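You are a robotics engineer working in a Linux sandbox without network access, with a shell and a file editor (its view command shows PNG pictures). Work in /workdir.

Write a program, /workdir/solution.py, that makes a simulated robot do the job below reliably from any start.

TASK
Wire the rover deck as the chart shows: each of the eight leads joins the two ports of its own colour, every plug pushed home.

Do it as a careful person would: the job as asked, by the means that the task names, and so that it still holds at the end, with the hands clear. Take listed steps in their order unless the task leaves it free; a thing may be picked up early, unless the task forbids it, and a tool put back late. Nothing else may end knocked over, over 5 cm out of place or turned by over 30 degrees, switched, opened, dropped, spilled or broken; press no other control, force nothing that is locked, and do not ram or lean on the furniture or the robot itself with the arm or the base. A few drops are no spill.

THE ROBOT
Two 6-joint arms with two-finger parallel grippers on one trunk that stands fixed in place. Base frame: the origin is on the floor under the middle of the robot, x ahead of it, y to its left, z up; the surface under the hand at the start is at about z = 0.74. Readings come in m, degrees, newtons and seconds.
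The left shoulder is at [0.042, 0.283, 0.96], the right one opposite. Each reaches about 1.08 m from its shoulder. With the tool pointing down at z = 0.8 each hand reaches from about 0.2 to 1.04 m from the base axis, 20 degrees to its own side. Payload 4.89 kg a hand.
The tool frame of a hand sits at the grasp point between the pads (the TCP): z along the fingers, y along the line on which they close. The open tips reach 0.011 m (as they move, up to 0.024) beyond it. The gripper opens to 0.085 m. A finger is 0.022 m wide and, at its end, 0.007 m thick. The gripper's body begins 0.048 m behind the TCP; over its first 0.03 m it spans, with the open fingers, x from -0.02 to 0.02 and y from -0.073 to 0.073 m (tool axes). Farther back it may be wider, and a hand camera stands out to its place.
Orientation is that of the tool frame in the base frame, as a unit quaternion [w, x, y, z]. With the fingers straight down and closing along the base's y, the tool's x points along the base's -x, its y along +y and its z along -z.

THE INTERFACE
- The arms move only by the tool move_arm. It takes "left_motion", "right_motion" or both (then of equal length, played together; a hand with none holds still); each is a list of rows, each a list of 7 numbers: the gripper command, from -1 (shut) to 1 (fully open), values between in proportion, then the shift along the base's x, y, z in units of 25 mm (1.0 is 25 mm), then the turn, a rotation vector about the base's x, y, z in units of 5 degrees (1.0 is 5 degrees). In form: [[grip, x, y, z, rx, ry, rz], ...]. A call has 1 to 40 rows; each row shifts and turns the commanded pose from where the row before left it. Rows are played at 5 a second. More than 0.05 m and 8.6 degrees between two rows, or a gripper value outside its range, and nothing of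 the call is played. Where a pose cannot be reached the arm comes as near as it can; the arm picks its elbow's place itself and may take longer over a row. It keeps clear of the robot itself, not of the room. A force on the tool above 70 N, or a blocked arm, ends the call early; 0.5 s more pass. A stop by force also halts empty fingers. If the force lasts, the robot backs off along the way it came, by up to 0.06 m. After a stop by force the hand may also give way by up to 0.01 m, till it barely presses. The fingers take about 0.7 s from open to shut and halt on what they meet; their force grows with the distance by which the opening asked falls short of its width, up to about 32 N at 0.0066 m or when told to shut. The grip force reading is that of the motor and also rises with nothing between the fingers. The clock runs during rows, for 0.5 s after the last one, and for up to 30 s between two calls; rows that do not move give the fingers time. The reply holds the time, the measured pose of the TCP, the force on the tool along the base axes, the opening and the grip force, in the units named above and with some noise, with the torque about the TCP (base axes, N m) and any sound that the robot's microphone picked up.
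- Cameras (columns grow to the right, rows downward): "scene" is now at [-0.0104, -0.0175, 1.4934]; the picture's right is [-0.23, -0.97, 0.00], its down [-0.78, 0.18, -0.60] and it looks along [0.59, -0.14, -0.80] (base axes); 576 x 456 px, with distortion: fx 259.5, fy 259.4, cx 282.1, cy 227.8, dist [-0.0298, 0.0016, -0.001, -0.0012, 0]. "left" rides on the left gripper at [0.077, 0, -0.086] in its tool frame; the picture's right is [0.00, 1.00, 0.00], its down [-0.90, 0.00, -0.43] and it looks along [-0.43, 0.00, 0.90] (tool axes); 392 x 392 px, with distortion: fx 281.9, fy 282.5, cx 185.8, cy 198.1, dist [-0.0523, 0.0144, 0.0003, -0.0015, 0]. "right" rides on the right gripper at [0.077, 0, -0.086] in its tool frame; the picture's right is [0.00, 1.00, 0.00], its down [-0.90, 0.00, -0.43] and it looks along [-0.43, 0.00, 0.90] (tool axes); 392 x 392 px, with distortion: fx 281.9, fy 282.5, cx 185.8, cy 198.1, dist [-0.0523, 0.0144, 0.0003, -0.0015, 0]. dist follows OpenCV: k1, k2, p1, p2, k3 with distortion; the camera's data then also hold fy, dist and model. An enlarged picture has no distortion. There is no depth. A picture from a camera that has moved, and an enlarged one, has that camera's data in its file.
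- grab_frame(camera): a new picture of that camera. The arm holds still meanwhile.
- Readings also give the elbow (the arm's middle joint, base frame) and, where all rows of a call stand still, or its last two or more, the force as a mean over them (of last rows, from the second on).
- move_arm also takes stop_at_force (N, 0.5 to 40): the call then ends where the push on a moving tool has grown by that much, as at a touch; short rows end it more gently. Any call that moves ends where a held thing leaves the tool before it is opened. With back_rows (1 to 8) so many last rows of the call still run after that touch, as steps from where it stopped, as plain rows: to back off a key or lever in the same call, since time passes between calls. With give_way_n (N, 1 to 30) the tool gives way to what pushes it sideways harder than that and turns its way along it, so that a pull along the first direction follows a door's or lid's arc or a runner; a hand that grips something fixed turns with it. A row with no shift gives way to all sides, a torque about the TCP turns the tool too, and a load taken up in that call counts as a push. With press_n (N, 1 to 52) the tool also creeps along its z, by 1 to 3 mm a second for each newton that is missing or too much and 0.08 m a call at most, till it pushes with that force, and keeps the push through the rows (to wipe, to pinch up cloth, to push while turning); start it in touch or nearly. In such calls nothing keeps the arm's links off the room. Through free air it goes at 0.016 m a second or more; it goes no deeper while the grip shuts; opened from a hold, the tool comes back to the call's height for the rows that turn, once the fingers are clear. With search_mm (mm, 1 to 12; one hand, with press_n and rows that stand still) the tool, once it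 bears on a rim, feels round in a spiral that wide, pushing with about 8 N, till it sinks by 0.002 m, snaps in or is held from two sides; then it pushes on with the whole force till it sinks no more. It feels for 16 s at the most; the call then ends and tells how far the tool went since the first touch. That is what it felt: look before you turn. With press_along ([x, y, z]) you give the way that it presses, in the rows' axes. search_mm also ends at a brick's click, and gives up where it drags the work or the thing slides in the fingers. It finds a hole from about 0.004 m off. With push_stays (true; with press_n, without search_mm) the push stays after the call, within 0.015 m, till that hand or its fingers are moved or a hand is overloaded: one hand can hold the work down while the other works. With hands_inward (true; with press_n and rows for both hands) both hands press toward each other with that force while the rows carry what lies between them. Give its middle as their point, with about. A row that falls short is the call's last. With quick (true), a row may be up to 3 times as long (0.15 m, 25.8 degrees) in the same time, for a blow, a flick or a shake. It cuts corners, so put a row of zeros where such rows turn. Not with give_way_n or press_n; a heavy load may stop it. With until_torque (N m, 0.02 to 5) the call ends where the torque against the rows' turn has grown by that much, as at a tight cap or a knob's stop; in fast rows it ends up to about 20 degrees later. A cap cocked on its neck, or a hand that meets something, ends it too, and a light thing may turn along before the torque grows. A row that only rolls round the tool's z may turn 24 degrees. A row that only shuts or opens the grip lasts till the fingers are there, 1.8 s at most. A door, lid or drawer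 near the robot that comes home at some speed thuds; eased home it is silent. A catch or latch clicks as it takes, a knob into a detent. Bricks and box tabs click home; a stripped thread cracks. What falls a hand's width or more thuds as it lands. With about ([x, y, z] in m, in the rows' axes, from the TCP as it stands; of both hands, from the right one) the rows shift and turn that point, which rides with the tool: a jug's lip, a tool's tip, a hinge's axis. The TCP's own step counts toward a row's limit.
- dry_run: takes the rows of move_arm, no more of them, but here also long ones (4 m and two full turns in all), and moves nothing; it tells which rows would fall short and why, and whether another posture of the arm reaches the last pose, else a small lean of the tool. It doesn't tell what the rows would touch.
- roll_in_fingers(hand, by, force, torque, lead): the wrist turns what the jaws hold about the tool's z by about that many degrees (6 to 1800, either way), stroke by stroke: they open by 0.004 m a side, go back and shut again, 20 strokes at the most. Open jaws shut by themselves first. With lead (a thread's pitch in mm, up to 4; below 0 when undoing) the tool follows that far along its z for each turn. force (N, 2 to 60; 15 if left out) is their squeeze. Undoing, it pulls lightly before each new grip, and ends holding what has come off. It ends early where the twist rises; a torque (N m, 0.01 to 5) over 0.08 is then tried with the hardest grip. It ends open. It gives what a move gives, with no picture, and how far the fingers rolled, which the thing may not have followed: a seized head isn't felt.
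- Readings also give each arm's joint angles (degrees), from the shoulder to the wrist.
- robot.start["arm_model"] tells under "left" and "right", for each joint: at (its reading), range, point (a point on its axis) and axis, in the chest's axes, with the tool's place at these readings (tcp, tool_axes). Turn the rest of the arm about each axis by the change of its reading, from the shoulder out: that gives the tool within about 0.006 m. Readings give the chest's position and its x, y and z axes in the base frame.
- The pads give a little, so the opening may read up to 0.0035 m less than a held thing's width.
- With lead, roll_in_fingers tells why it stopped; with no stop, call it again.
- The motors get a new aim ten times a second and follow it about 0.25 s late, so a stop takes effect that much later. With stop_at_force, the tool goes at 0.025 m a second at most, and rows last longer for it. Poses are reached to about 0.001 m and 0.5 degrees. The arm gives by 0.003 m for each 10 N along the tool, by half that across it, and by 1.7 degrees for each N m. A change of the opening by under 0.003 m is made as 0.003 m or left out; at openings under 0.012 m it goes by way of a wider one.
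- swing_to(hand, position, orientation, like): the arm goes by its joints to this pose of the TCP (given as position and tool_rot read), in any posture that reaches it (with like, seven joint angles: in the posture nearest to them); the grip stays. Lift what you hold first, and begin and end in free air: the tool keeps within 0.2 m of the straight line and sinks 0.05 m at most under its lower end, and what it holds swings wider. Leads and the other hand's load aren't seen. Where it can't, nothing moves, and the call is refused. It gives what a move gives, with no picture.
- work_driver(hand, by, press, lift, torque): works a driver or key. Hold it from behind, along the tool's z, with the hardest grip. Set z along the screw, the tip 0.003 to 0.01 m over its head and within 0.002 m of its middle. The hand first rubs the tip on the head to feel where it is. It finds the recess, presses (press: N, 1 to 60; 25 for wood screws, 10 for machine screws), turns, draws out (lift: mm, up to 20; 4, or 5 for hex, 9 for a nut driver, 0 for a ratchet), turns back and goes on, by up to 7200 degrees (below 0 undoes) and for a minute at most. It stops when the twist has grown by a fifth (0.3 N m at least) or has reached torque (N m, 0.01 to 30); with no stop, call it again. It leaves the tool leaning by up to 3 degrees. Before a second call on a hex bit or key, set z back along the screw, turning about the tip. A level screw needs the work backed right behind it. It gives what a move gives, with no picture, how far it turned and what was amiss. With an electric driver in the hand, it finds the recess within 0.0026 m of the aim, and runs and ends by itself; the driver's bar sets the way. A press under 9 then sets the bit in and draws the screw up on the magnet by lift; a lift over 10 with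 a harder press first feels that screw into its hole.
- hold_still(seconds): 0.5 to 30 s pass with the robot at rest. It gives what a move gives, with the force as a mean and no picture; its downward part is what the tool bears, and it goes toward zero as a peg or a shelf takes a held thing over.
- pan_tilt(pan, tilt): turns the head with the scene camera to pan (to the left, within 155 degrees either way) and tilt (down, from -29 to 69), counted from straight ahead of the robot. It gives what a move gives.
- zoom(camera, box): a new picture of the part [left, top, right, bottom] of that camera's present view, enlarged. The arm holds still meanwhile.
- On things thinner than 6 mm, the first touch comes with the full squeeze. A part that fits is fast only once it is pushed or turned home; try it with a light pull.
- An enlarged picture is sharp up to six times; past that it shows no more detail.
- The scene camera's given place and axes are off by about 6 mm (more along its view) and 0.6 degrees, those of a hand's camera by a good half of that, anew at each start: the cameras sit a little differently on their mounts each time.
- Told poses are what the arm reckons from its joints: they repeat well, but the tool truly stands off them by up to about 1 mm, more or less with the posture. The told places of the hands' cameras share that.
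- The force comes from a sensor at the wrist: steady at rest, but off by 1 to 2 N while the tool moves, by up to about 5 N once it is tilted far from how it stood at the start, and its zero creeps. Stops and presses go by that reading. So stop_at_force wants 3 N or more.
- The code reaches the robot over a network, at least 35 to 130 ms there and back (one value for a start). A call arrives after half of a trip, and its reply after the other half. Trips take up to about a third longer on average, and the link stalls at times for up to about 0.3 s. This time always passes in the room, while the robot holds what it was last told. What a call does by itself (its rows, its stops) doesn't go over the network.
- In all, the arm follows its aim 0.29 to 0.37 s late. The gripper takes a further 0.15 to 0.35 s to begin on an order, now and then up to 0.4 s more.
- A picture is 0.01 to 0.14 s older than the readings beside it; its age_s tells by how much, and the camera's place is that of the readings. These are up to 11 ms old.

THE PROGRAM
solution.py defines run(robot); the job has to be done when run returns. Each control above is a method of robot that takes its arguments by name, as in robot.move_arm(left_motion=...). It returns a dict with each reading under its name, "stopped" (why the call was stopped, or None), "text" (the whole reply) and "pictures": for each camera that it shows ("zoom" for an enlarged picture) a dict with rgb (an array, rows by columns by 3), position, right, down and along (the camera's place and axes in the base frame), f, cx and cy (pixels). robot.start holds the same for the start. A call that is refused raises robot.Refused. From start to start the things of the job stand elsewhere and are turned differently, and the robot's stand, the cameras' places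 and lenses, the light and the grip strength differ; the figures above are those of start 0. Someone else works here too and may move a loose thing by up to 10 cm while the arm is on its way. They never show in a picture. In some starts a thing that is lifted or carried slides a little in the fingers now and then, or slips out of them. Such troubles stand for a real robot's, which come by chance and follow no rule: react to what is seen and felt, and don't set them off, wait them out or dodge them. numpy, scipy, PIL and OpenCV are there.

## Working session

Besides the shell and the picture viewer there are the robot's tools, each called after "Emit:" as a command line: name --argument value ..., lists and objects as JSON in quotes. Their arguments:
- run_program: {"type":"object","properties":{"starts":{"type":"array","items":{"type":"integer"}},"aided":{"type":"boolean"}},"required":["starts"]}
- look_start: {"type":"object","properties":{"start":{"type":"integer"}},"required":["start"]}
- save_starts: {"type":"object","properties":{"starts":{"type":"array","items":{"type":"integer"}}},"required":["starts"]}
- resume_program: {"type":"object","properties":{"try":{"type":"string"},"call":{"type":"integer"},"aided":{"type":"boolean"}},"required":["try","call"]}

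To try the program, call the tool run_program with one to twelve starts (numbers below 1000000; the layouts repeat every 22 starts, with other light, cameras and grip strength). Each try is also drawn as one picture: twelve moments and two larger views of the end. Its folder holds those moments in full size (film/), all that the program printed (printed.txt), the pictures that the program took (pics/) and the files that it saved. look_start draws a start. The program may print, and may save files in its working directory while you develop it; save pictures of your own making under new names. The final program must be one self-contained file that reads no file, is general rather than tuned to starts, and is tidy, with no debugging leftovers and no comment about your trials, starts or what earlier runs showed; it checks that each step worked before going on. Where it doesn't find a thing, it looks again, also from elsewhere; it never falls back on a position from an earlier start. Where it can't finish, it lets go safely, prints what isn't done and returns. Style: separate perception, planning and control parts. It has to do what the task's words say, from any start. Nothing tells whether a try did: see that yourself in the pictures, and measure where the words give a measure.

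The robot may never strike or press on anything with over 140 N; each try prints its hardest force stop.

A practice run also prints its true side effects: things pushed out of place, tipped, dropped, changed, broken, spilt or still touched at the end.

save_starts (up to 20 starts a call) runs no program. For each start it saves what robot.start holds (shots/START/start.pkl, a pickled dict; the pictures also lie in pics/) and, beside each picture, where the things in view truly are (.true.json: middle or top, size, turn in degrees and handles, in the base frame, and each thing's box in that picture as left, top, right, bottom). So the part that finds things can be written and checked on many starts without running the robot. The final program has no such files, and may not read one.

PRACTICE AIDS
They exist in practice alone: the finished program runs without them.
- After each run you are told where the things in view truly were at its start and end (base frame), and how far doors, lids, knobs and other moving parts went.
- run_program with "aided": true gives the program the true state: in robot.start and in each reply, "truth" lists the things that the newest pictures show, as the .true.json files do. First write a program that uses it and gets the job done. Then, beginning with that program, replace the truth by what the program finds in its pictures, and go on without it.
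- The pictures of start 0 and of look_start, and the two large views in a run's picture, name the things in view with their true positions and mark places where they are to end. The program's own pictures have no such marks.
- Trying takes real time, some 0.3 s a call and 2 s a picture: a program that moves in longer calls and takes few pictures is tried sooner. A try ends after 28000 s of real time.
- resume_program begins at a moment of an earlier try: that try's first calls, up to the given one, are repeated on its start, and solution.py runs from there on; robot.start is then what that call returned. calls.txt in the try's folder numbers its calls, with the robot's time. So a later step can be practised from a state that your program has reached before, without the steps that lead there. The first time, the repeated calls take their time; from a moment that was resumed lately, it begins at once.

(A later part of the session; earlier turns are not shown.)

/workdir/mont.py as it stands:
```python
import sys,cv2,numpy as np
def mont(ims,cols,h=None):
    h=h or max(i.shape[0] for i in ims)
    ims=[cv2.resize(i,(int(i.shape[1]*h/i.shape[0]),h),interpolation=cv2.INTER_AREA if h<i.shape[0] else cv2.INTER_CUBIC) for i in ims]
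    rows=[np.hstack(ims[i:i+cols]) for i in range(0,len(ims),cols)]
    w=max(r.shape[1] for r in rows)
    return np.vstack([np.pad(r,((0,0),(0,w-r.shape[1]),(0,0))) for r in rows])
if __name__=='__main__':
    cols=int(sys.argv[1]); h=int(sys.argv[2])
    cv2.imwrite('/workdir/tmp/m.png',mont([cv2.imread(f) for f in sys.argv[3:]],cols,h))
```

```bash
cd /workdir && cat src/p4_control.py src/p5_job.py src/dev.py
```

```text
# ======================================================================================
# Control
# ======================================================================================

FULL_OPENING = 0.085
ROWS_PER_SECOND = 5
STILL = np.zeros(6)
TRAVEL_Z = TABLE_Z + 0.21


class Trouble(Exception):
    """A step did not work."""


class Camera:
    """One of the robot's cameras, with what has been learnt about its mount and its colours."""

    def __init__(self, robot, name):
        self.robot, self.name = robot, name
        self.whole = View(robot.grab_frame(camera=name)["pictures"][name])
        self.mount_error = np.zeros(6)
        self.gains = np.ones(3)

    def view(self, box=None):
        height, width = self.whole.raw.shape[:2]
        box = [0, 0, width, height] if box is None else [int(round(edge)) for edge in box]
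        return self.corrected(self.robot.zoom(camera=self.name, box=box)["pictures"]["zoom"])

    def corrected(self, picture):
        return View(picture, self.mount_error, self.gains)

    def close_view(self, local_point, radius):
        """An enlarged view of what lies within radius of a point in the camera's frame."""
        size = np.array(self.whole.raw.shape[1::-1])
        depth = max(local_point[2], 0.03)
        half = np.clip(radius * self.whole.f / depth, size.min() / 12, size.min() / 2)
        middle = np.clip(self.whole.centre + self.whole.f * local_point[:2] / depth,
                         half, size - half)
        return self.view(np.r_[middle - half, middle + half])


class Arm:
    """One arm with its gripper and its camera."""

    def __init__(self, robot, side):
        self.robot, self.side = robot, side
        self.reading = robot.hold_still(seconds=0.5)
        self.camera = Camera(robot, side)
        self.mount = self.pose.inv @ self.camera.whole.told
        self.opening = FULL_OPENING
        self.sounds = ""
        self.deck = None                # the deck's pose as this arm reckons it

    @property
    def pose(self):
        w, x, y, z = self.reading[f"{self.side}_tool_rot"]
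        return Pose(np.array(self.reading[f"{self.side}_position"], float),
                    Rotation.from_quat([x, y, z, w]).as_matrix())

    @property
    def width(self):
        return self.reading[f"{self.side}_gripper_width"]

    @property
    def holding(self):
        return self.opening == 0 and self.width > 2 * MM

    @property
    def force(self):
        return np.array(self.reading[f"{self.side}_wrist_force"], float)

    def look_at(self, point, radius):
        eye = (self.pose @ self.mount).nudged(self.camera.mount_error)
        return self.camera.close_view(eye.inv(point), radius)

    def tool_in(self, view):
        """Where the tool stood when that view was taken."""
        return view.told @ self.mount.inv

    def play(self, steps, **options):
        """Plays steps (shift, rotation vector in degrees); returns why it stopped, or None."""
        grip = float(np.clip(2 * self.opening / FULL_OPENING - 1, -1, 1))
        rows = [[grip, *map(float, step[:3] / 0.025), *map(float, step[3:] / 5)] for step in steps]
        for first in range(0, len(rows), 40):
            self.reading = self.robot.move_arm(
                **{f"{self.side}_motion": rows[first:first + 40]}, **options)
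            self.sounds += str(self.reading.get("heard") or "")
            trace_move(self, len(rows), options)
            if self.reading["stopped"]:
                break
        return self.reading["stopped"]

    def move(self, *goals, speed=0.2, turn_speed=40.0, settle=0, **options):
        """Goes through the goals; returns why it stopped early, or None."""
        poses = [self.pose]
        for goal in goals:
            poses += path_between(self.side, poses[-1], goal, speed / ROWS_PER_SECOND,
                                  turn_speed / ROWS_PER_SECOND)
        steps = [np.r_[b.p - a.p, np.degrees(Rotation.from_matrix(b.R @ a.R.T).as_rotvec())]
                 for a, b in zip(poses, poses[1:])]
        return self.play(steps + [STILL] * settle, **options)

    def go(self, *goals, **options):
        """Goes through free air and checks that the hand got there with what it held."""
        was_holding = self.holding
        stopped = self.move(*goals, **options)
        if was_holding and not self.holding:
            raise Trouble("the plug slipped out of the fingers")
        if stopped or np.linalg.norm(self.pose.p - goals[-1].p) > 8 * MM:
            raise Trouble(f"the {self.side} hand did not arrive: {stopped or 'out of reach'}")

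    def travel(self, *goals, **options):
        """Goes to the goals by way of a height that clears everything on the table."""
        ends = [self.pose, goals[0]]
        lifts = [TRAVEL_Z - pose(FINGERTIP)[2] for pose in ends]
        self.go(*[pose.shifted(lift * Z) for pose, lift in zip(ends, lifts) if lift > 0.01],
                *goals, **options)

    def grip(self, opening):
        self.opening = opening
        self.play([STILL] * 2)


# ======================================================================================
# The job
# ======================================================================================

ROUNDS = 4
TRIES_PER_ROUND = 2
HANG_HEIGHT = 0.27                  # of a held plug whose lead hangs clear of the table
CARRY_HEIGHT = 0.125                # of a held plug whose lead is plugged in at its other end


class Job:
    def __init__(self, robot):
        self.robot = robot
        self.scene = Camera(robot, "scene")
        self.arms = {side: Arm(robot, side) for side in OUTWARD}
        self.arm = None
        self.rough_deck = self.overview = None
        self.seated = set()
        self.litter = np.zeros((0, 3))
        self.trails = {colour: [] for colour in PORTS}

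    @property
    def deck(self):
        return self.arm.deck

    def terrain(self):
        return Terrain(self.deck, self.seated, self.litter)

    def port(self, colour, index):
        return self.deck(port_place(colour, index))

    def open_ports(self, colour):
        return [index for index in (0, 1) if (colour, index) not in self.seated]

    def anchor(self, colour):
        """The port that holds one end of a lead, or None."""
        held = [index for index in (0, 1) if (colour, index) in self.seated]
        return self.port(colour, held[0]) if held else None

    # ---- finding things ----

    def park(self, arm):
        arm.travel(Pose(np.array([0.4, 0.52 * OUTWARD[arm.side], 1.08]), DOWN))

    def find_deck(self):
        for arm in self.arms.values():
            self.park(arm)
            arm.deck = None
        self.arm = None
        table = grid(np.arange(0.35, 0.8, 0.02), np.arange(-0.45, 0.4, 0.02), [TABLE_Z])
        for gaze in (None, (0, 52), (-25, 48), (25, 48)):
            if gaze:
                self.robot.pan_tilt(pan=gaze[0], tilt=gaze[1])
                self.scene = Camera(self.robot, "scene")
            self.scene.gains = grey_gains(self.scene.whole, table)
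            self.rough_deck, share = search_deck(self.scene.view())
            trace("deck", self.rough_deck.p / MM, share)
            if share > 0.35:
                middle = self.scene.whole.told.inv(self.rough_deck(DECK_MIDDLE))
                self.overview = self.scene.close_view(middle, 0.2)
                keep("scene", self.overview)
                return
        raise Trouble("the deck is not in view")

    def calibrate(self, arm):
        """Learns where the deck is for this arm and how the arm's camera sits."""
        outward = OUTWARD[arm.side]
        target = self.rough_deck(DECK_MIDDLE + 0.03 * outward * Y)
        pictures = []
        for yaw, slant in ((60 * outward, -5), (0, -25), (-65 * outward, -15)):
            arm.travel(viewpoint(arm.mount, target, 0.32, yaw, slant), settle=1)
            pictures.append(arm.camera.view().picture)
        arm.camera.gains = grey_gains(View(pictures[1]), table_around(self.rough_deck))
        views = [arm.camera.corrected(picture) for picture in pictures]
        keep("cal", views[1])
        fit = fit_deck(views, self.rough_deck, 4 * MM, 30 * MM)
        if fit is None:
            raise Trouble("the deck's ports do not show from the hand")
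        arm.deck, arm.camera.mount_error = fit

    def use(self, side):
        """Makes that arm the working one, with the other out of its way."""
        arm = self.arms[side]
        if arm is self.arm:
            return
        if self.arm:
            self.park(self.arm)
        self.arm = arm
        if arm.deck is None:
            self.calibrate(arm)
        fit = fit_deck([self.overview], arm.deck, 6 * MM, 0.01 * MM)
        if fit:
            self.scene.mount_error = fit[1]

    def views_of(self, target, distance, radius, slants):
        """Close views of a target, one for each pair of slants, from poses within reach."""
        arm, views = self.arm, []
        for slant, side_slant in slants:
            poses = [viewpoint(arm.mount, target, distance + farther, 0, slant + more, side_slant)
                     for farther in (0, 0.05) for more in (0, -10, 10, -20, -30)]
            pose = next((pose for pose in poses if reachable(arm.side, pose)), None)
            if pose is not None:
                arm.travel(pose, settle=1)
                views.append(arm.look_at(target, radius))
        return views

    def loose_plugs(self, colour):
        """Yields the lead's loose plugs as it finds them, looking at ever more places."""
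        kind, anchor, outward = KINDS[colour], self.anchor(colour), OUTWARD[self.arm.side]
        known = lookalikes(self.deck, colour, self.seated)
        others = [other for other in PORTS if other != colour and self.open_ports(other)]
        if anchor is None:
            areas = [(self.deck([x, y * outward, 0]), 0.25)
                     for x, y in ((0.1, 0.28), (0.08, 0.05), (0.2, 0.42), (0.1, -0.25))]
        else:
            areas = [(anchor + TRAIL * toward(trail) - 0.04 * Z, 0.13)
                     for trail in self.trails[colour][-1:]] + [(anchor, 0.25)]
        seen = []
        self.arm.opening = FULL_OPENING
        for centre, radius in areas:
            wide = self.views_of(centre, 0.36, radius, ((-3, -9 * outward), (-3, 9 * outward)))
            for view in wide: keep("wide%d" % wide.index(view), view, colour=colour, near=centre, seated=set(self.seated), deck=self.deck)
            evidences = [PlugEvidence(view, colour, centre, known) for view in wide]
            guesses = [guess for guess in spot_plugs(kind, centre, evidences, 8)
                       if anchor is None or np.linalg.norm(guess.p - anchor) < CABLE_LENGTH + 0.03]
            best = sorted(guesses[:2], key=lambda guess: guess.axis[0] * (anchor is None))
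            for guess in best + guesses[2:4]:
                if any(np.linalg.norm(guess.p - plug.p) < 15 * MM for plug in seen):
                    continue
                close = self.views_of(guess.p, 0.33, 0.05, ((-5, 10 * outward), (-5, -16 * outward)))
                plug, quality = locate_plug(
                    kind, guess.p, [PlugEvidence(view, colour, guess.p, known) for view in close])
                trace("located", colour, plug and plug_str(plug, self.deck), quality)
                for view in close: keep("close%d" % close.index(view), view, plug=plug, colour=colour, near=guess.p, seated=set(self.seated), deck=self.deck)
                if quality > 0.58:
                    seen.append(plug)
                    far = find_litter(wide, self.deck, others, centre, radius)
                    far = far[np.abs(far - self.deck.inv(plug.p))[:, :2].max(1) > 0.035]
                    self.litter = np.r_[far, find_litter(close, self.deck, others, plug.p, 0.035)]
                    yield plug
                    if len(seen) == len(self.open_ports(colour)):
                        return
            if seen:
                return

    def measure_held(self, colour, held):
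        """Shows the held plug to the head's camera and returns how it sits in the fingers."""
        arm, kind, anchor = self.arm, KINDS[colour], self.anchor(colour)
        here = arm.pose(held.p)
        if anchor is None:
            outward = OUTWARD[arm.side]
            spots = [self.deck([x, 0.2 * outward, HANG_HEIGHT]) for x in (0.05, 0.12)]
            cable_heading = 90 * outward
        else:
            away = heading(here - anchor)
            spots = [np.r_[(anchor + 0.1 * toward(away + more))[:2], TABLE_Z + CARRY_HEIGHT + 0.01]
                     for more in (0, -25, 25)]
            cable_heading = away + 180
        eye = self.scene.whole.told.nudged(self.scene.mount_error)
        poses = plan_showing(arm.side, self.terrain(), held, arm.width, spots, cable_heading, eye.p)
        for pose in poses[:7:3]:
            arm.go(pose, speed=0.12, settle=2)
            own = arm.look_at(arm.pose(held.p), 0.036)
            tool = arm.tool_in(own)
            side = self.scene.close_view(eye.inv(tool(held.p)), 0.04)
            near_side = np.array([1, np.sign(tool.inv(eye.p)[1]), 1])
            finger = [tool(grid(*[(low - 2, high + 2) for low, high in box]) * near_side * MM)
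                      for box in finger_boxes(arm.width)]
            found, support = fit_held(kind, held, tool, PlugEvidence(own, colour, tool(held.p)),
                                      PlugEvidence(side, colour, tool(held.p), finger), 12 * MM, 36)
            trace("measured", held_str(held), "->", held_str(found), np.array(support))
            keep("mown", own, plug=tool @ found, colour=colour, tool=tool, held=held, width=arm.width)
            keep("mside", side, plug=tool @ found, colour=colour, tool=tool, held=held, width=arm.width)
            if min(support) > 0.1:
                return found
        raise Trouble("the held plug does not show")

    # ---- handling a plug ----

    def take(self, kind, grasp):
        """Shuts the fingers on a plug and lifts it."""
        arm, up = self.arm, way_out(grasp.tool)
        arm.opening = grasp.opening
        arm.travel(grasp.tool.shifted(0.06 * up), grasp.tool.shifted(0.02 * up))
        arm.move(grasp.tool, speed=0.02, stop_at_force=6, settle=1)
        short = (arm.pose.p - grasp.tool.p) @ up
        if short > 4 * MM:
            raise Trouble("the fingers met something above the plug")
        arm.grip(0)
        if not kind.thickness - 2 * MM < arm.width < grip_span(kind, grasp.held) + 3.5 * MM:
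            arm.grip(grasp.opening)
            raise Trouble("the fingers did not shut on the plug's body")
        arm.go(grasp.tool.shifted(0.06 * up), speed=0.1)

    def slide_clear(self, kind, plug):
        """Draws a plug that cannot be taken to where there is room."""
        arm = self.arm
        poses = plan_slide(arm.side, self.terrain(), kind, plug)
        if poses is None:
            return False
        start, end = poses
        trace("slide", (end.p - start.p) / MM)
        arm.grip(0)
        arm.travel(start.shifted(0.012 * Z))
        arm.move(start.shifted(-3 * MM * Z), speed=0.012, stop_at_force=3)
        arm.move(arm.pose.shifted(end.p - start.p), speed=0.025, press_n=4)
        keep("slid", arm.look_at(end(FINGERTIP), 0.05))
        arm.go(arm.pose.shifted(0.05 * Z))
        return True

    def tip_in_fingers(self, colour, held):
        """Turns the held plug toward the fingertips over the deck's edge."""
        arm, anchor = self.arm, self.anchor(colour)
        poses = plan_tipping(arm.side, self.terrain(), held, arm.width, arm.pose(held.p), anchor)
        if poses is None:
            raise Trouble("no edge is free to tip the plug on")
        start, end = poses
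        height = HANG_HEIGHT if anchor is None else CARRY_HEIGHT
        above = start.shifted((TABLE_Z + height - start(held.p)[2]) * Z)
        arm.go(above, start.shifted(0.01 * Z), speed=0.12)
        arm.move(start, end, speed=0.02, stop_at_force=35)
        arm.go(start.shifted(0.01 * start.R[:, 0]), above, speed=0.1)
        return tipped(held)

    def bring_over(self, colour, held, seat, cable_heading):
        """Carries the held plug to just above its port."""
        arm, anchor = self.arm, self.anchor(colour)
        if anchor is None:
            leaning, way = tilted(seat, held, cable_heading, 25), toward(cable_heading)
            arm.go(leaning.shifted(arm.pose(held.p) - leaning(held.p)),
                   leaning.shifted(0.06 * way + 0.14 * Z), leaning.shifted(0.015 * way + 0.045 * Z),
                   speed=0.1, turn_speed=35)
        else:
            above = seat.shifted((TABLE_Z + CARRY_HEIGHT - seat(held.p)[2]) * Z)
            arm.go(*plan_round(arm.side, self.deck, anchor, arm.pose, above), speed=0.12)
        v = arm.look_at(arm.pose(held.p), 0.036); keep("high", v, plug=arm.tool_in(v) @ held, colour=colour, tool=arm.tool_in(v), held=held)
        arm.go(seat.shifted((KINDS[colour].pin_length + 7 * MM) * Z), speed=0.06, settle=1)

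    def push_home(self, colour, index, held, seat):
        """Pushes the held plug into its port until it snaps in."""
        arm, kind = self.arm, KINDS[colour]
        v = arm.look_at(self.port(colour, index) + 0.02 * Z, 0.036); keep("over", v, plug=arm.tool_in(v) @ held, colour=colour, tool=arm.tool_in(v), held=held, port=self.port(colour, index))
        disc = find_disc(v, colour, self.port(colour, index), 5 * MM); trace("disc", disc is not None and (disc - self.port(colour, index)) / MM, "lean", heading(-seat.axis))
        snaps = arm.sounds.count("snap")
        arm.move(seat.shifted((kind.pin_length + 3 * MM) * Z), seat.shifted(-8 * MM * Z),
                 speed=0.01, stop_at_force=7)
        gap = (arm.pose.p - seat.p)[2]
        trace("gap1", (arm.pose(held.p) - seat(held.p)) / MM)
        if gap < kind.pin_length - 4 * MM:
            arm.move(arm.pose.shifted(-(gap + 12 * MM) * Z), speed=0.01, stop_at_force=24)
            trace("gap2", (arm.pose(held.p) - seat(held.p)) / MM)
        if arm.sounds.count("snap") == snaps:
            arm.move(arm.pose.shifted(2 * MM * Z))
            arm.play([STILL] * 5, press_n=26, press_along=[0, 0, -1], search_mm=5)
            trace("gap3", (arm.pose(held.p) - seat(held.p)) / MM)
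        if arm.sounds.count("snap") > snaps:
            return True
        keep("stuck", arm.look_at(self.port(colour, index) + 0.02 * Z, 0.036), plug=arm.pose @ held, colour=colour)
        height = HANG_HEIGHT if self.anchor(colour) is None else CARRY_HEIGHT
        arm.go(arm.pose.shifted((TABLE_Z + height - arm.pose(held.p)[2]) * Z), speed=0.08)
        return False

    def let_go(self):
        arm = self.arm
        arm.grip(arm.width + 9 * MM)
        back = arm.pose.shifted(-0.03 * arm.pose.axis)
        arm.move(back, back.shifted(0.05 * Z), speed=0.1)

    def put_down(self, colour):
        """Lays the held plug on a free part of the table."""
        arm, anchor, terrain = self.arm, self.anchor(colour), self.terrain()
        if anchor is None:
            lanes = [self.deck(grid(np.arange(-40, 240, 4), y + np.arange(-24, 25, 4), [0]) * MM)
                     for y in np.arange(235, 350, 10) * OUTWARD[arm.side]]
            middle = min(lanes, key=lambda lane: terrain.ground(lane).mean()).mean(0)
            direction = 180
            spot, above = middle - 0.1 * X, middle + 0.05 * X + HANG_HEIGHT * Z
        else:
            direction = plan_trail(arm.side, terrain, anchor, ())
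            self.trails[colour].append(direction)
            spot = np.r_[(anchor + 0.14 * toward(direction))[:2], TABLE_Z]
            above = spot - 0.04 * toward(direction) + CARRY_HEIGHT * Z
        axes = tool_axes(direction - 180, 10)
        height = terrain.ground(spot + np.r_[ring(0.012, 8), ring(0.025, 24)]).max() + 0.018
        arm.move(Pose(above - axes @ FINGERTIP, axes),
                 Pose(spot + height * Z - axes @ FINGERTIP, axes), speed=0.1)
        arm.grip(arm.width + 9 * MM)

    # ---- a lead ----

    def pick_up(self, colour, index):
        """Takes a loose plug of the lead; returns its pose in the hand and if that is certain."""
        kind, anchor, port = KINDS[colour], self.anchor(colour), self.port(colour, index)
        for _ in range(3):
            choices = []
            for plug in self.loose_plugs(colour):
                level = abs(plug.axis[2]) < 0.12 and plug.p[2] < TABLE_Z + kind.thickness / 2 + 2 * MM
                if level:
                    plug = Pose(np.r_[plug.p[:2], self.deck.p[2] + kind.thickness / 2],
                                lying(heading(plug.axis)))
                terrain = self.terrain()
                cable_heading = (plan_trail(self.arm.side, terrain, port, self.trails[colour])
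                                 if anchor is None else heading(anchor - port))
                cost, grasp = plan_grasp(self.arm.side, terrain, kind, plug, port, cable_heading)
                trace("grasp", cost, grasp and (held_str(grasp.held), round(grasp.opening / MM), tool_angles(self.arm.side, grasp.tool).round()))
                choices.append((cost, grasp, plug, level, self.litter))
                if cost < 12:
                    break
            if not choices:
                raise Trouble("no loose plug of this lead is in view")
            cost, grasp, _, level, self.litter = min(choices, key=lambda choice: choice[0])
            if cost > 14:
                for _, _, plug, lies_level, self.litter in choices:
                    if lies_level and self.slide_clear(kind, plug):
                        break
                else:
                    break
            else:
                break
        if grasp is None:
            raise Trouble("there is no room to take the plug")
        self.take(kind, grasp)
        return grasp.held, level

    def plug_in(self, colour, index):
        self.use("left" if PORTS[colour][0][1] > 0 else "right")
        arm, kind = self.arm, KINDS[colour]
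        anchor, port = self.anchor(colour), self.port(colour, index)
        trace("==== PLUG", colour, index)
        held, certain = self.pick_up(colour, index)
        plug = self.deck.inv @ arm.pose @ held
        if anchor is None:
            spot = self.deck([np.clip(plug.p[0] - 0.12 * plug.axis[0], 0.06, 0.13),
                              0.27 * OUTWARD[arm.side], HANG_HEIGHT])
            cable_heading = plan_trail(arm.side, self.terrain(), port, self.trails[colour])
            self.trails[colour].append(cable_heading)
            trace("trail", cable_heading)
        else:
            spot = anchor + 0.1 * toward(heading(self.deck(plug.p) - anchor))
            spot[2] = TABLE_Z + CARRY_HEIGHT
            cable_heading = heading(anchor - port)
        arm.go(arm.pose.shifted(spot - arm.pose(held.p)), speed=0.12)
        for _ in range(4):
            if not certain:
                held = self.measure_held(colour, held)
            certain = False
            terrain = self.terrain()
            (cost, seat), (cost_if_tipped, _) = (
                plan_insertion(arm.side, terrain, kind, pose, port, cable_heading)
                for pose in (held, tipped(held)))
            trace("insertion", cost, seat and tool_angles(arm.side, seat).round())
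            if cost >= cost_if_tipped + TIPPING_COST and slant_of(held) > BEST_SLANT + 7:
                held = self.tip_in_fingers(colour, held)
                continue
            if seat is None:
                raise Trouble("the plug sits badly in the fingers")
            self.bring_over(colour, held, seat, cable_heading)
            if self.push_home(colour, index, held, seat):
                self.seated.add((colour, index))
                self.let_go()
                return
        raise Trouble("the plug does not go in")

    def wire(self, colour):
        failures = 0
        while self.open_ports(colour) and failures < TRIES_PER_ROUND:
            try:
                self.plug_in(colour, self.open_ports(colour)[0])
            except Trouble as trouble:
                failures += 1
                trace("TROUBLE", colour, trouble)
                if self.arm.holding:
                    self.put_down(colour)

    def check(self):
        for view in self.views_of(self.deck(DECK_MIDDLE), 0.36, 0.19, ((-3, -15), (-3, 15), (-35, 0))):
            keep("check%d" % (id(view) % 997), view, deck=self.deck, seated=set(self.seated))

    def work(self):
        self.find_deck()
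        for colour in PORTS:
            self.wire(colour)
        self.arm.opening = FULL_OPENING
        self.check()
        self.park(self.arm)
        keep("end", self.scene.close_view(self.scene.whole.told.inv(self.deck(DECK_MIDDLE)), 0.25))


def run(robot):
    job = Job(Counted(robot))
    try:
        job.work()
    finally:
        print("open:", [port for port in ALL_PORTS if port not in job.seated])
        dump()


import pickle, time
np.set_printoptions(precision=2, suppress=True, linewidth=200)
_LOG = open('log.txt', 'w'); _SAVED = {}; _T0 = time.time(); _N = [0]
def trace(*a):
    print('[%d]' % _N[0], *[round(float(v), 3) if isinstance(v, (float, np.floating)) else v for v in a], file=_LOG, flush=True)
def trace_move(arm, n, options):
    r = arm.reading
    extra = [v for k, v in r.items() if k == 'heard' or 'went' in k]
    trace('   mv', arm.side[0], r['t'], n, (arm.pose.p / MM).round(1), tool_angles(arm.side, arm.pose).round(0), 'F', arm.force, 'w', round(arm.width / MM, 1), ''.join(k[0] for k in options), extra or '', (r['stopped'] or '').replace('stopped in ', '').replace('the force on the tool changed by as much as was asked', 'FORCE').split('; the comm')[0][:110])
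def keep(name, view, **more):
    pic = dict(view.picture); pic['rgb'] = np.asarray(pic['rgb'])
    _SAVED['%03d_%s' % (_N[0], name)] = dict(pic, pose=(view.pose.p, view.pose.R), gains=view.rgb.sum((0, 1)) / view.raw.sum((0, 1)), **{k: ((v.p, v.R) if isinstance(v, Pose) else v) for k, v in more.items()})
def dump():
    trace('real time', time.time() - _T0, 'cpu', time.process_time()); pickle.dump(_SAVED, open('saved.pkl', 'wb'))
class Counted:
    def __init__(s, r): s._r = r; s.start = r.start; s.Refused = r.Refused
    def __getattr__(s, k):
        def f(**kw):
            _N[0] += 1
            return getattr(s._r, k)(**kw)
        return f
def plug_str(pose, deck):
    l = deck.inv @ pose
    return '%s yaw %.0f pitch %.0f roll %.0f' % ((l.p / MM).round(1), heading(l.axis), -np.degrees(np.arcsin(l.axis[2])), np.degrees(np.arctan2(l.R[2, 1], l.R[2, 0])))
def held_str(h):
    r = turn(Y, -slant_of(h)) @ h.R
    return 'c(%.1f,%.1f) a%.0f r%.0f' % (h.p[0] / MM, h.p[2] / MM, slant_of(h), heading(r[:, 0]))
```

```bash
cd /workdir && ls runs | tail -8 && ls runs/011_start30 runs/011_start30/film && cat show2.py show.py && cat t_plan.py
```

```text
004_start0
005_start0
006_start0
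007_start8
008_start8
010_start30
011_start2
011_start30
runs/011_start30:
calls.txt
film
film.png
log.txt
pics
printed.txt
saved.pkl
solution.py

runs/011_start30/film:
00_0s.png
01_22s.png
02_45s.png
03_83s.png
04_109s.png
05_141s.png
06_178s.png
07_228s.png
08_293s.png
09_411s.png
10_510s.png
11_612s.png
import sys
from show import *
# usage: cols height run:regex ...
ims=[]
for spec in sys.argv[3:]:
    run,pat=spec.split(':',1); d=load(run)
    ims+=[draw(n,d[n]) for n in d if re.search(pat,n)]
cv2.imwrite('/workdir/tmp/m.png',mont(ims,int(sys.argv[1]),int(sys.argv[2])))
import sys,pickle,cv2,glob,re,os
os.chdir('/workdir/tmp'); sys.path.insert(0,'/workdir')
from mont import mont
from lib import *
def load(run): return pickle.load(open(glob.glob(f'/workdir/runs/{run}*/saved.pkl')[0],'rb'))
def mkview(e):
    v=View(e,gains=e['gains']); v.pose=Pose(*e['pose']); return v
def draw(n,e,plug=None):
    im=e['rgb'][...,::-1].copy()
    plug=plug or (Pose(*e['plug']) if e.get('plug') is not None else None)
    if plug is not None:
        v=mkview(e); pts,_=outline(plug_parts(KINDS[e['colour']]),plug,v)
        for u in v.project(plug(np.r_[pts,[KINDS[e['colour']].tip]])): cv2.circle(im,(int(u[0]*8),int(u[1]*8)),8,(255,255,0),-1,cv2.LINE_AA,3)
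    cv2.putText(im,n,(5,22),0,0.75,(0,0,0),4); cv2.putText(im,n,(5,22),0,0.75,(0,255,255),2); return im
if __name__=='__main__':
    d=load(sys.argv[1]); pat=sys.argv[4] if len(sys.argv)>4 else ''
    lo,hi=(int(sys.argv[5]),int(sys.argv[6])) if len(sys.argv)>5 else (0,1e9)
    ims=[draw(n,d[n]) for n in d if re.search(pat,n) and lo<=int(n.split('_')[0])<=hi]
    cv2.imwrite('/workdir/tmp/m.png',mont(ims,int(sys.argv[2]),int(sys.argv[3])))
import os,sys,pickle,time
os.chdir('/workdir/tmp'); sys.path.insert(0,'/workdir')
from lib import *
for dp in ((0.371,0.075),(0.378,-0.132),(0.582,-0.068)):
    deck=Pose(np.r_[dp,0.74],np.eye(3)); seated=set(); print('deck',dp)
    for colour in PORTS:
        side='left' if PORTS[colour][0][1]>0 else 'right'; kind=KINDS[colour]
        for i in (0,1):
            t0=time.time(); T=Terrain(deck,seated); port=deck(port_place(colour,i))
            ch=plan_trail(side,T,port,()) if i==0 else heading(deck(port_place(colour,0))-port)
            out=[]
            for a,face in ((40,0),(50,0),(62,0),(75,0))+(((45,90),) if kind.flat else ()):
                c,tool=plan_insertion(side,T,kind,held_pose(a,5*MM,face),port,ch); out.append('a%d: %.1f %s'%(a,c,tool and round(heading(-tool.axis))))
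            if i==1:
                a0=deck(port_place(colour,0)); p=a0+0.125*toward(trail); p[2]=0.74+T.ground(p+0.02*toward(trail))+0.016
                c,g=plan_grasp(side,T,kind,Pose(p,lying(trail,35)@turn(Z,25)),port,ch); out.append('grasp %.1f %s'%(c,g and held_str(g.held)))
                tp=plan_tipping(side,T,held_pose(90,5*MM,0),kind.width,p,a0); out.append('tip %s'%(tp and (deck.inv(tp[1].p)[:2].round(3)/MM,tool_angles(side,tp[1]).round()[1]),))
                out.append(len(plan_showing(side,T,held_pose(45,5*MM,0),kind.width,[np.r_[(a0+0.1*toward(trail+m))[:2],0.875] for m in (0,-25,25)],trail+180,np.array([0,0,1.49]))))
            else: trail=ch
            print(colour,i,round(ch),out,'%.1fs'%(time.time()-t0)); seated.add((colour,i))
```

```bash
cd /workdir && grep -v " mv \|spot" runs/011_start30/log.txt | cut -c1-170 | head -150
```

```text
[8] deck [378.  76. 740.] 0.663
[15] fit_deck [16, 15, 15] 0.073 [-1.38  1.   -1.83] [-0.2   0.01  0.16] [370.76  75.59 740.16] -0.172
[15] fit_deck [16] 0.025 [-2.33  2.76  5.53] [ 0.03 -0.06 -0.03] [370.76  75.59 740.16] -0.172
[15] ==== PLUG purple 0
[23] located purple [ -64.3 -307.1    3.6] yaw 180 pitch 3 roll -5 1.0
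[23] grasp 2.165 ('c(-4.7,25.6) a45 r0', 29, array([-1., 45.,  0.]))
[27] TROUBLE purple the plug slipped out of the fingers
[27] ==== PLUG purple 0
[35] located purple [ -73.1 -306.7    2.7] yaw 179 pitch 2 roll -4 1.0
[35] grasp 2.165 ('c(-4.7,25.6) a45 r0', 29, array([-2., 45.,  0.]))
[39] trail 270
[40] insertion 2.638 [ -0. -45.  -0.]
[44] disc [-0.61  0.98  0.  ] lean 179.828
[45] gap1 [-0.43 -0.28  7.44]
[47] gap3 [-0.74 -0.6   0.74]
[49] ==== PLUG purple 1
[57] located purple [ 260.2 -132.4   10.6] yaw -132 pitch 14 roll -90 0.97
[57] grasp inf None
[57] TROUBLE purple there is no room to take the plug
[57] ==== PLUG pink 0
[65] located pink [ -24.2 -362.1    3.6] yaw 177 pitch 1 roll -2 0.994
[65] grasp 11.671 ('c(-2.5,25.9) a55 r0', 29, array([-3., 35.,  0.]))
[69] trail 270
[70] insertion 1.061 [ -0. -55.  -0.]
[74] disc [-1.05  0.78  0.  ] lean 179.828
[75] gap1 [ 0.53 -0.58  6.82]
[77] gap3 [-1.17 -0.33  0.32]
[79] ==== PLUG pink 1
[87] located pink [ 228.9 -192.5    7.4] yaw 124 pitch 21 roll 1 0.962
[87] grasp inf None
[87] TROUBLE pink there is no room to take the plug
[87] ==== PLUG pink 1
[95] located pink [ 229.1 -192.5    7.9] yaw 124 pitch 21 roll 0 0.968
[95] grasp inf None
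[95] TROUBLE pink there is no room to take the plug
[102] fit_deck [16, 15, 15] 0.06 [-0.08  1.07 -2.32] [ 0.19 -0.06 -0.01] [371.44  75.28 741.03] -0.058
[102] fit_deck [16] 0.028 [-1.32  2.06  5.23] [ 0.05 -0.11 -0.13] [371.44  75.28 741.03] -0.058
[102] ==== PLUG yellow 0
[110] located yellow [-49.9 251.9   4.4] yaw 180 pitch 1 roll -1 1.0
[110] grasp 3.172 ('c(-4.7,24.1) a40 r0', 24, array([-0., 50.,  0.]))
[114] trail 90
[115] insertion 1.044 [ 15. -40.   0.]
[119] disc [ 0.23 -0.08  0.  ] lean -165.058
[120] gap1 [ 0.24 -0.58  8.64]
[122] gap3 [-0.82 -0.97 -0.01]
[124] ==== PLUG yellow 1
[132] located yellow [170.2 198.7  16.1] yaw 129 pitch 51 roll -53 0.97
[132] grasp 7.014 ('c(-4.7,24.1) a40 r15', 19, array([-79.,  -7., -23.]))
[140] measured c(-4.7,24.1) a40 r15 -> c(-5.1,23.8) a43 r15 [0.5  0.41]
[140] insertion 1.113 [ -0. -43.  -0.]
[144] disc [0.07 0.27 0.  ] lean 179.942
[145] gap1 [ 0.49 -0.73  5.4 ]
[147] gap3 [-1.56 -1.12  0.08]
[149] ==== PLUG red 0
[157] located red [-78.6 351.7   4.2] yaw -180 pitch 3 roll -1 1.0
[157] grasp 8.765 ('c(-4.7,24.1) a40 r0', 24, array([ 0., 50.,  0.]))
[161] trail 105
[162] insertion 2.273 [105. -40.  -0.]
[166] disc [-0.97  0.51  0.  ] lean -75.058
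[167] gap1 [ 0.42 -0.46  9.72]
[169] gap3 [ 0.65 -2.34  0.63]
[171] ==== PLUG red 1
[179] located red [166.5 238.5   9.8] yaw 7 pitch 27 roll -2 0.993
[179] grasp 9.477 ('c(-4.7,24.1) a40 r30', 23, array([-151.,   18.,   26.]))
[187] measured c(-4.7,24.1) a40 r30 -> c(-3.1,22.8) a52 r30 [0.29 0.3 ]
[187] insertion 0.054 [ -0. -52.  -0.]
[191] disc [-1.29  0.57  0.  ] lean 179.942
[192] gap1 [-1.06 -0.35  8.78]
[194] gap3 [-0.88 -0.38 -0.97]
[196] ==== PLUG orange 0
[204] located orange [-60.7 291.5   4.5] yaw 179 pitch 1 roll -1 1.0
[204] grasp 1.57 ('c(-3.7,24.5) a45 r0', 24, array([-1., 45.,  0.]))
[208] trail 120
[209] insertion 4.9 [ 15. -45.   0.]
[210] TROUBLE orange the left hand did not arrive: out of reach
[212] ==== PLUG orange 0
[220] located orange [  3.5 254.2  12.3] yaw 170 pitch 36 roll 8 1.0
[220] grasp 0.722 ('c(-1.4,22.3) a45 r0', 24, array([-5.,  9.,  7.]))
[224] trail 135
[228] measured c(-1.4,22.3) a45 r0 -> c(-1.2,21.2) a48 r0 [0.37 0.42]
[228] insertion 7.041 [ -0. -48.  -0.]
[229] TROUBLE orange the left hand did not arrive: out of reach
[231] ==== PLUG green 0
[239] located green [-48.2 219.2   4.3] yaw 178 pitch 3 roll 1 0.993
[239] grasp 11.838 ('c(1.1,22.3) a75 r0', 24, array([-2., 15.,  0.]))
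[243] trail 90
[244] insertion 6.557 [ 45. -75.   0.]
[248] disc False lean -135.058
[249] gap1 [-0.32 -1.26  8.65]
[251] gap3 [-1.81 -2.74 -0.41]
[253] ==== PLUG green 1
[261] located green [ 22.3 206.1  15.2] yaw 178 pitch 44 roll -10 1.0
[261] grasp 0.983 ('c(-2.2,22.0) a40 r0', 24, array([-10.,   5.,  -7.]))
[269] measured c(-2.2,22.0) a40 r0 -> c(-1.8,22.3) a43 r0 [0.39 0.29]
[269] insertion 1.101 [ -0. -43.  -0.]
[273] disc [ 0.19 -0.2   0.  ] lean 179.942
[274] gap1 [ 1.19 -0.65  5.5 ]
[276] gap3 [ 2.28 -0.66 -0.12]
[279] fit_deck [16] 0.025 [-2.33  2.76  5.53] [ 0.03 -0.06 -0.03] [370.76  75.59 740.16] -0.172
[279] ==== PLUG white 0
[287] located white [  58.1 -230.9    4.3] yaw 178 pitch 2 roll -1 0.75
[287] grasp 2.125 ('c(-3.7,24.5) a45 r0', 20, array([-3., 45.,  0.]))
[291] trail 270
[292] insertion 1.171 [ -0. -45.  -0.]
[296] disc [-0.51  0.58  0.  ] lean 179.828
[297] gap1 [ 0.71 -0.16  6.92]
[298] gap2 [ 0.12 -0.38  0.76]
[300] ==== PLUG white 1
[308] located white [ 157.6 -175.6   46.1] yaw -168 pitch 60 roll -0 1.0
[308] grasp 2.198 ('c(-3.7,24.5) a45 r0', 24, array([ 12., -15.,  -0.]))
[310] TROUBLE white the fingers met something above the plug
[310] ==== PLUG white 1
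[318] located white [ 157.7 -175.5   45.5] yaw -167 pitch 60 roll -1 1.0
[318] grasp 2.479 ('c(-3.7,24.5) a45 r0', 20, array([ 12., -15.,  -0.]))
[320] TROUBLE white the fingers met something above the plug
[320] ==== PLUG blue 0
[328] located blue [ -48.9 -194.9    4.3] yaw 179 pitch 1 roll 0 1.0
[328] grasp inf None
[332] located blue [ 198.9 -197.7    4.5] yaw -1 pitch -0 roll 1 1.0
[332] grasp 11.78 ('c(-6.0,26.9) a45 r-15', 19, array([165.,  43., -21.]))
[334] TROUBLE blue the fingers met something above the plug
[334] ==== PLUG blue 0
[342] located blue [ -48.7 -194.9    4.3] yaw 179 pitch 1 roll 0 1.0
[342] grasp inf None
[346] located blue [ 198.7 -197.7    4.5] yaw -1 pitch 0 roll -0 1.0
[346] grasp 11.78 ('c(-6.0,26.9) a45 r-15', 19, array([165.,  43., -21.]))
[348] TROUBLE blue the fingers met something above the plug
[356] real time 745.805 cpu 40.558
```

View /workdir/runs/011_start30/film.png

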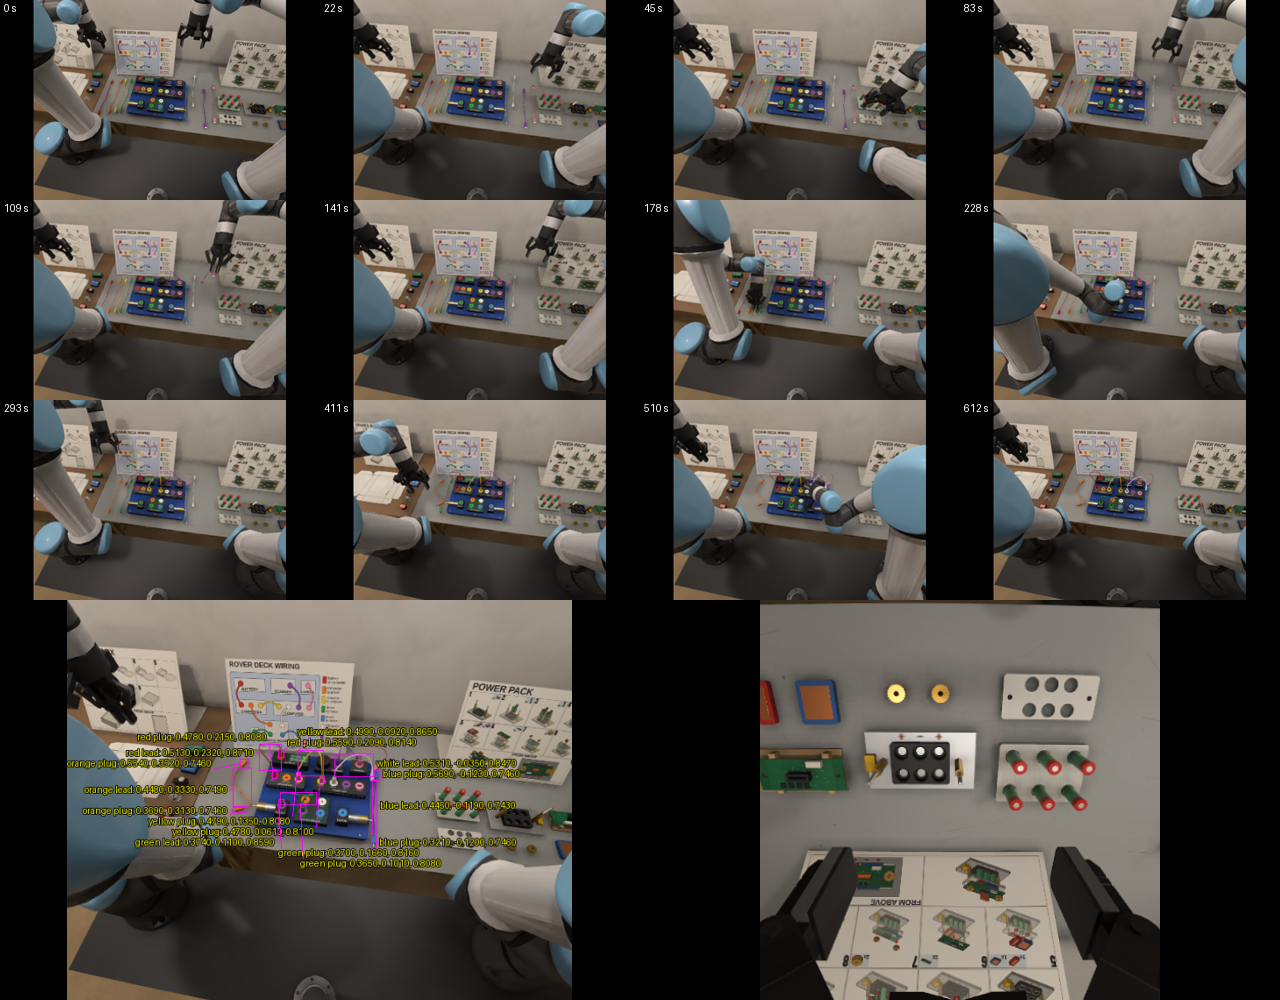

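```bash
cd /workdir && python3 show2.py 2 560 '011_start30:scene|end' '011_start2:scene|end' && grep -v " mv \|spot" runs/011_start2/log.txt | cut -c1-150 | head -120
```

```text
[8] deck [562. -28. 740.] 0.627
[15] fit_deck [16, 15, 16] 0.04 [-1.48  0.31 -2.4 ] [ 0.01  0.02 -0.01] [571.26 -25.19 739.98] 0.023
[15] fit_deck [16] 0.025 [ 1.55 -3.36 -7.63] [ 0.34 -0.23  0.36] [571.26 -25.19 739.98] 0.023
[15] ==== PLUG purple 0
[23] located purple [ -10.9 -293.5    4.1] yaw -180 pitch 3 roll -5 1.0
[23] grasp 2.171 ('c(-4.7,25.6) a45 r0', 29, array([ 0., 45.,  0.]))
[27] trail 270
[28] insertion 2.551 [  0. -45.  -0.]
[32] disc [ 1.58 -0.23  0.  ] lean -179.977
[33] gap1 [-0.49  0.1   8.77]
[35] gap3 [-1.71  0.06 -0.24]
[37] ==== PLUG purple 1
[45] located purple [ 259.8 -152.2   19.3] yaw 118 pitch 59 roll 1 1.0
[45] grasp inf None
[45] TROUBLE purple there is no room to take the plug
[45] ==== PLUG purple 1
[53] located purple [ 259.9 -152.3   19.5] yaw 119 pitch 60 roll 2 1.0
[53] grasp inf None
[53] TROUBLE purple there is no room to take the plug
[53] ==== PLUG pink 0
[61] located pink [  55.4 -276.     4. ] yaw 178 pitch 2 roll -1 0.994
[61] grasp 2.093 ('c(-4.7,25.6) a45 r0', 29, array([-2., 45.,  0.]))
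[65] trail 270
[66] insertion 1.015 [  0. -45.  -0.]
[70] disc [ 1.08 -0.25  0.  ] lean -179.977
[71] gap1 [ 0.52 -0.44  7.14]
[73] gap3 [-1.2  -0.09  1.56]
[75] ==== PLUG pink 1
[83] located pink [ 264.2 -213.    19.5] yaw 126 pitch 58 roll 2 1.0
[83] grasp inf None
[83] TROUBLE pink there is no room to take the plug
[83] ==== PLUG pink 1
[91] located pink [ 264.4 -212.9   19.2] yaw 126 pitch 57 roll 2 0.992
[91] grasp inf None
[91] TROUBLE pink there is no room to take the plug
[98] fit_deck [16, 15, 15] 0.06 [-2.54 -0.35 -5.35] [-0.32  0.27  0.16] [571.21 -24.27 740.44] -0.214
[98] fit_deck [16] 0.028 [-1.42 -3.84 -7.75] [ 0.34 -0.08  0.54] [571.21 -24.27 740.44] -0.214
[98] ==== PLUG yellow 0
[106] located yellow [-20.3 271.    5.4] yaw -163 pitch 2 roll -1 1.0
[106] grasp 1.706 ('c(-3.7,24.5) a45 r0', 24, array([16., 45.,  0.]))
[110] trail 90
[111] insertion 1.007 [ 15. -45.   0.]
[115] disc [1.34 0.77 0.  ] lean -165.214
[116] gap1 [-0.2  -0.1  11.15]
[118] gap3 [-1.31 -0.42  1.53]
[120] ==== PLUG yellow 1
[128] located yellow [173.  215.8  17.3] yaw 102 pitch 49 roll -13 1.0
[128] grasp 0.848 ('c(-1.4,22.3) a45 r0', 24, array([-87.,  -5.,  -9.]))
[136] measured c(-1.4,22.3) a45 r0 -> c(-1.2,23.7) a51 r0 [0.47 0.49]
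[136] insertion 1.071 [ -0. -51.   0.]
[140] disc [3.48 0.27 0.  ] lean 179.786
[141] gap1 [-0.11 -0.15  6.41]
[143] gap3 [-0.93 -0.18  0.85]
[145] ==== PLUG red 0
[153] located red [-70.5 335.9   5.3] yaw -174 pitch 3 roll 0 0.979
[153] grasp 5.713 ('c(-1.7,24.7) a55 r0', 24, array([ 6., 35.,  0.]))
[157] trail 90
[158] insertion 3.029 [-15. -55.   0.]
[162] disc [ 3.73 -0.4   0.  ] lean 164.786
[163] gap1 [-0.22 -0.26  9.12]
[165] gap3 [-2.09  0.43  0.39]
[167] ==== PLUG red 1
[175] located red [229.3 187.2   7.9] yaw 161 pitch 9 roll -1 0.979
[175] grasp inf None
[175] TROUBLE red there is no room to take the plug
[175] ==== PLUG red 1
[183] located red [229.4 187.1   7.6] yaw 161 pitch 9 roll -1 0.993
[183] grasp inf None
[183] TROUBLE red there is no room to take the plug
[183] ==== PLUG orange 0
[191] located orange [ 69.6 277.    5.6] yaw -179 pitch 2 roll -0 1.0
[191] grasp 4.187 ('c(-2.7,24.7) a50 r0', 24, array([ 0., 40.,  0.]))
[195] trail 90
[196] insertion 1.063 [ -0. -50.   0.]
[200] disc [2.65 0.38 0.  ] lean 179.786
[201] gap1 [-0.36 -0.26  7.67]
[203] gap3 [-1.41 -0.24  1.73]
[205] ==== PLUG orange 1
[213] located orange [181.3 184.7  15.6] yaw 174 pitch 48 roll -13 0.892
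[213] grasp inf None
[213] TROUBLE orange there is no room to take the plug
[213] ==== PLUG orange 1
[221] located orange [181.4 184.7  16. ] yaw 174 pitch 48 roll -13 0.899
[221] grasp inf None
[221] TROUBLE orange there is no room to take the plug
[221] ==== PLUG green 0
[229] located green [ -2.3 216.5   4.9] yaw -169 pitch 3 roll 1 0.979
[229] grasp 3.51 ('c(-3.7,24.5) a45 r0', 20, array([11., 45.,  0.]))
[233] trail 90
[234] insertion 1.04 [ 15. -45.   0.]
[238] disc [1.57 0.63 0.  ] lean -165.214
[239] gap1 [-0.8  -0.65  9.76]
[241] gap3 [-1.57 -0.84  1.15]
[243] ==== PLUG green 1
[251] located green [ 70.6 214.8  11.7] yaw 126 pitch 40 roll 11 1.0
[251] grasp 1.006 ('c(-2.2,22.0) a40 r0', 24, array([-46.,   9.,   9.]))
[259] measured c(-2.2,22.0) a40 r0 -> c(-1.8,19.8) a46 r0 [0.49 0.31]
[259] insertion 1.747 [ 60. -46.   0.]
[263] disc [0.36 2.62 0.  ] lean -120.214
[264] gap1 [-0.22 -0.53  9.85]
[266] gap3 [-0.9  -1.86  0.87]
[269] fit_deck [16] 0.025 [ 1.55 -3.36 -7.63] [ 0.34 -0.23  0.36] [571.26 -25.19 739.98] 0.023
[269] ==== PLUG white 0
[277] located white [  39.7 -183.7    5.8] yaw 166 pitch -0 roll 19 0.758
[277] grasp inf None
[281] located white [  -4.5 -127.7   57.4] yaw -88 pitch 14 roll 18 0.785
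[281] grasp inf None
[281] slide [-12.94 -48.3    0.  ]
[295] located white [  37.6 -193.3    4.7] yaw 171 pitch 2 roll -1 0.812
[295] grasp inf None
[299] located white [  -4.4 -127.5   58.4] yaw -88 pitch 16 roll 15 0.807
[299] grasp inf None
[299] slide [-12.94 -48.3    0.  ]
[313] located white [  -4.1 -127.8   57. ] yaw -89 pitch 12 roll 15 0.785
[313] grasp inf None
[317] located white [ 280.9 -233.6    6. ] yaw -13 pitch -2 roll -20 0.748
[317] grasp inf None
[317] TROUBLE white there is no room to take the plug
[317] ==== PLUG white 0
[325] located white [  -4.6 -128.    62.1] yaw -86 pitch 33 roll 11 0.806
```

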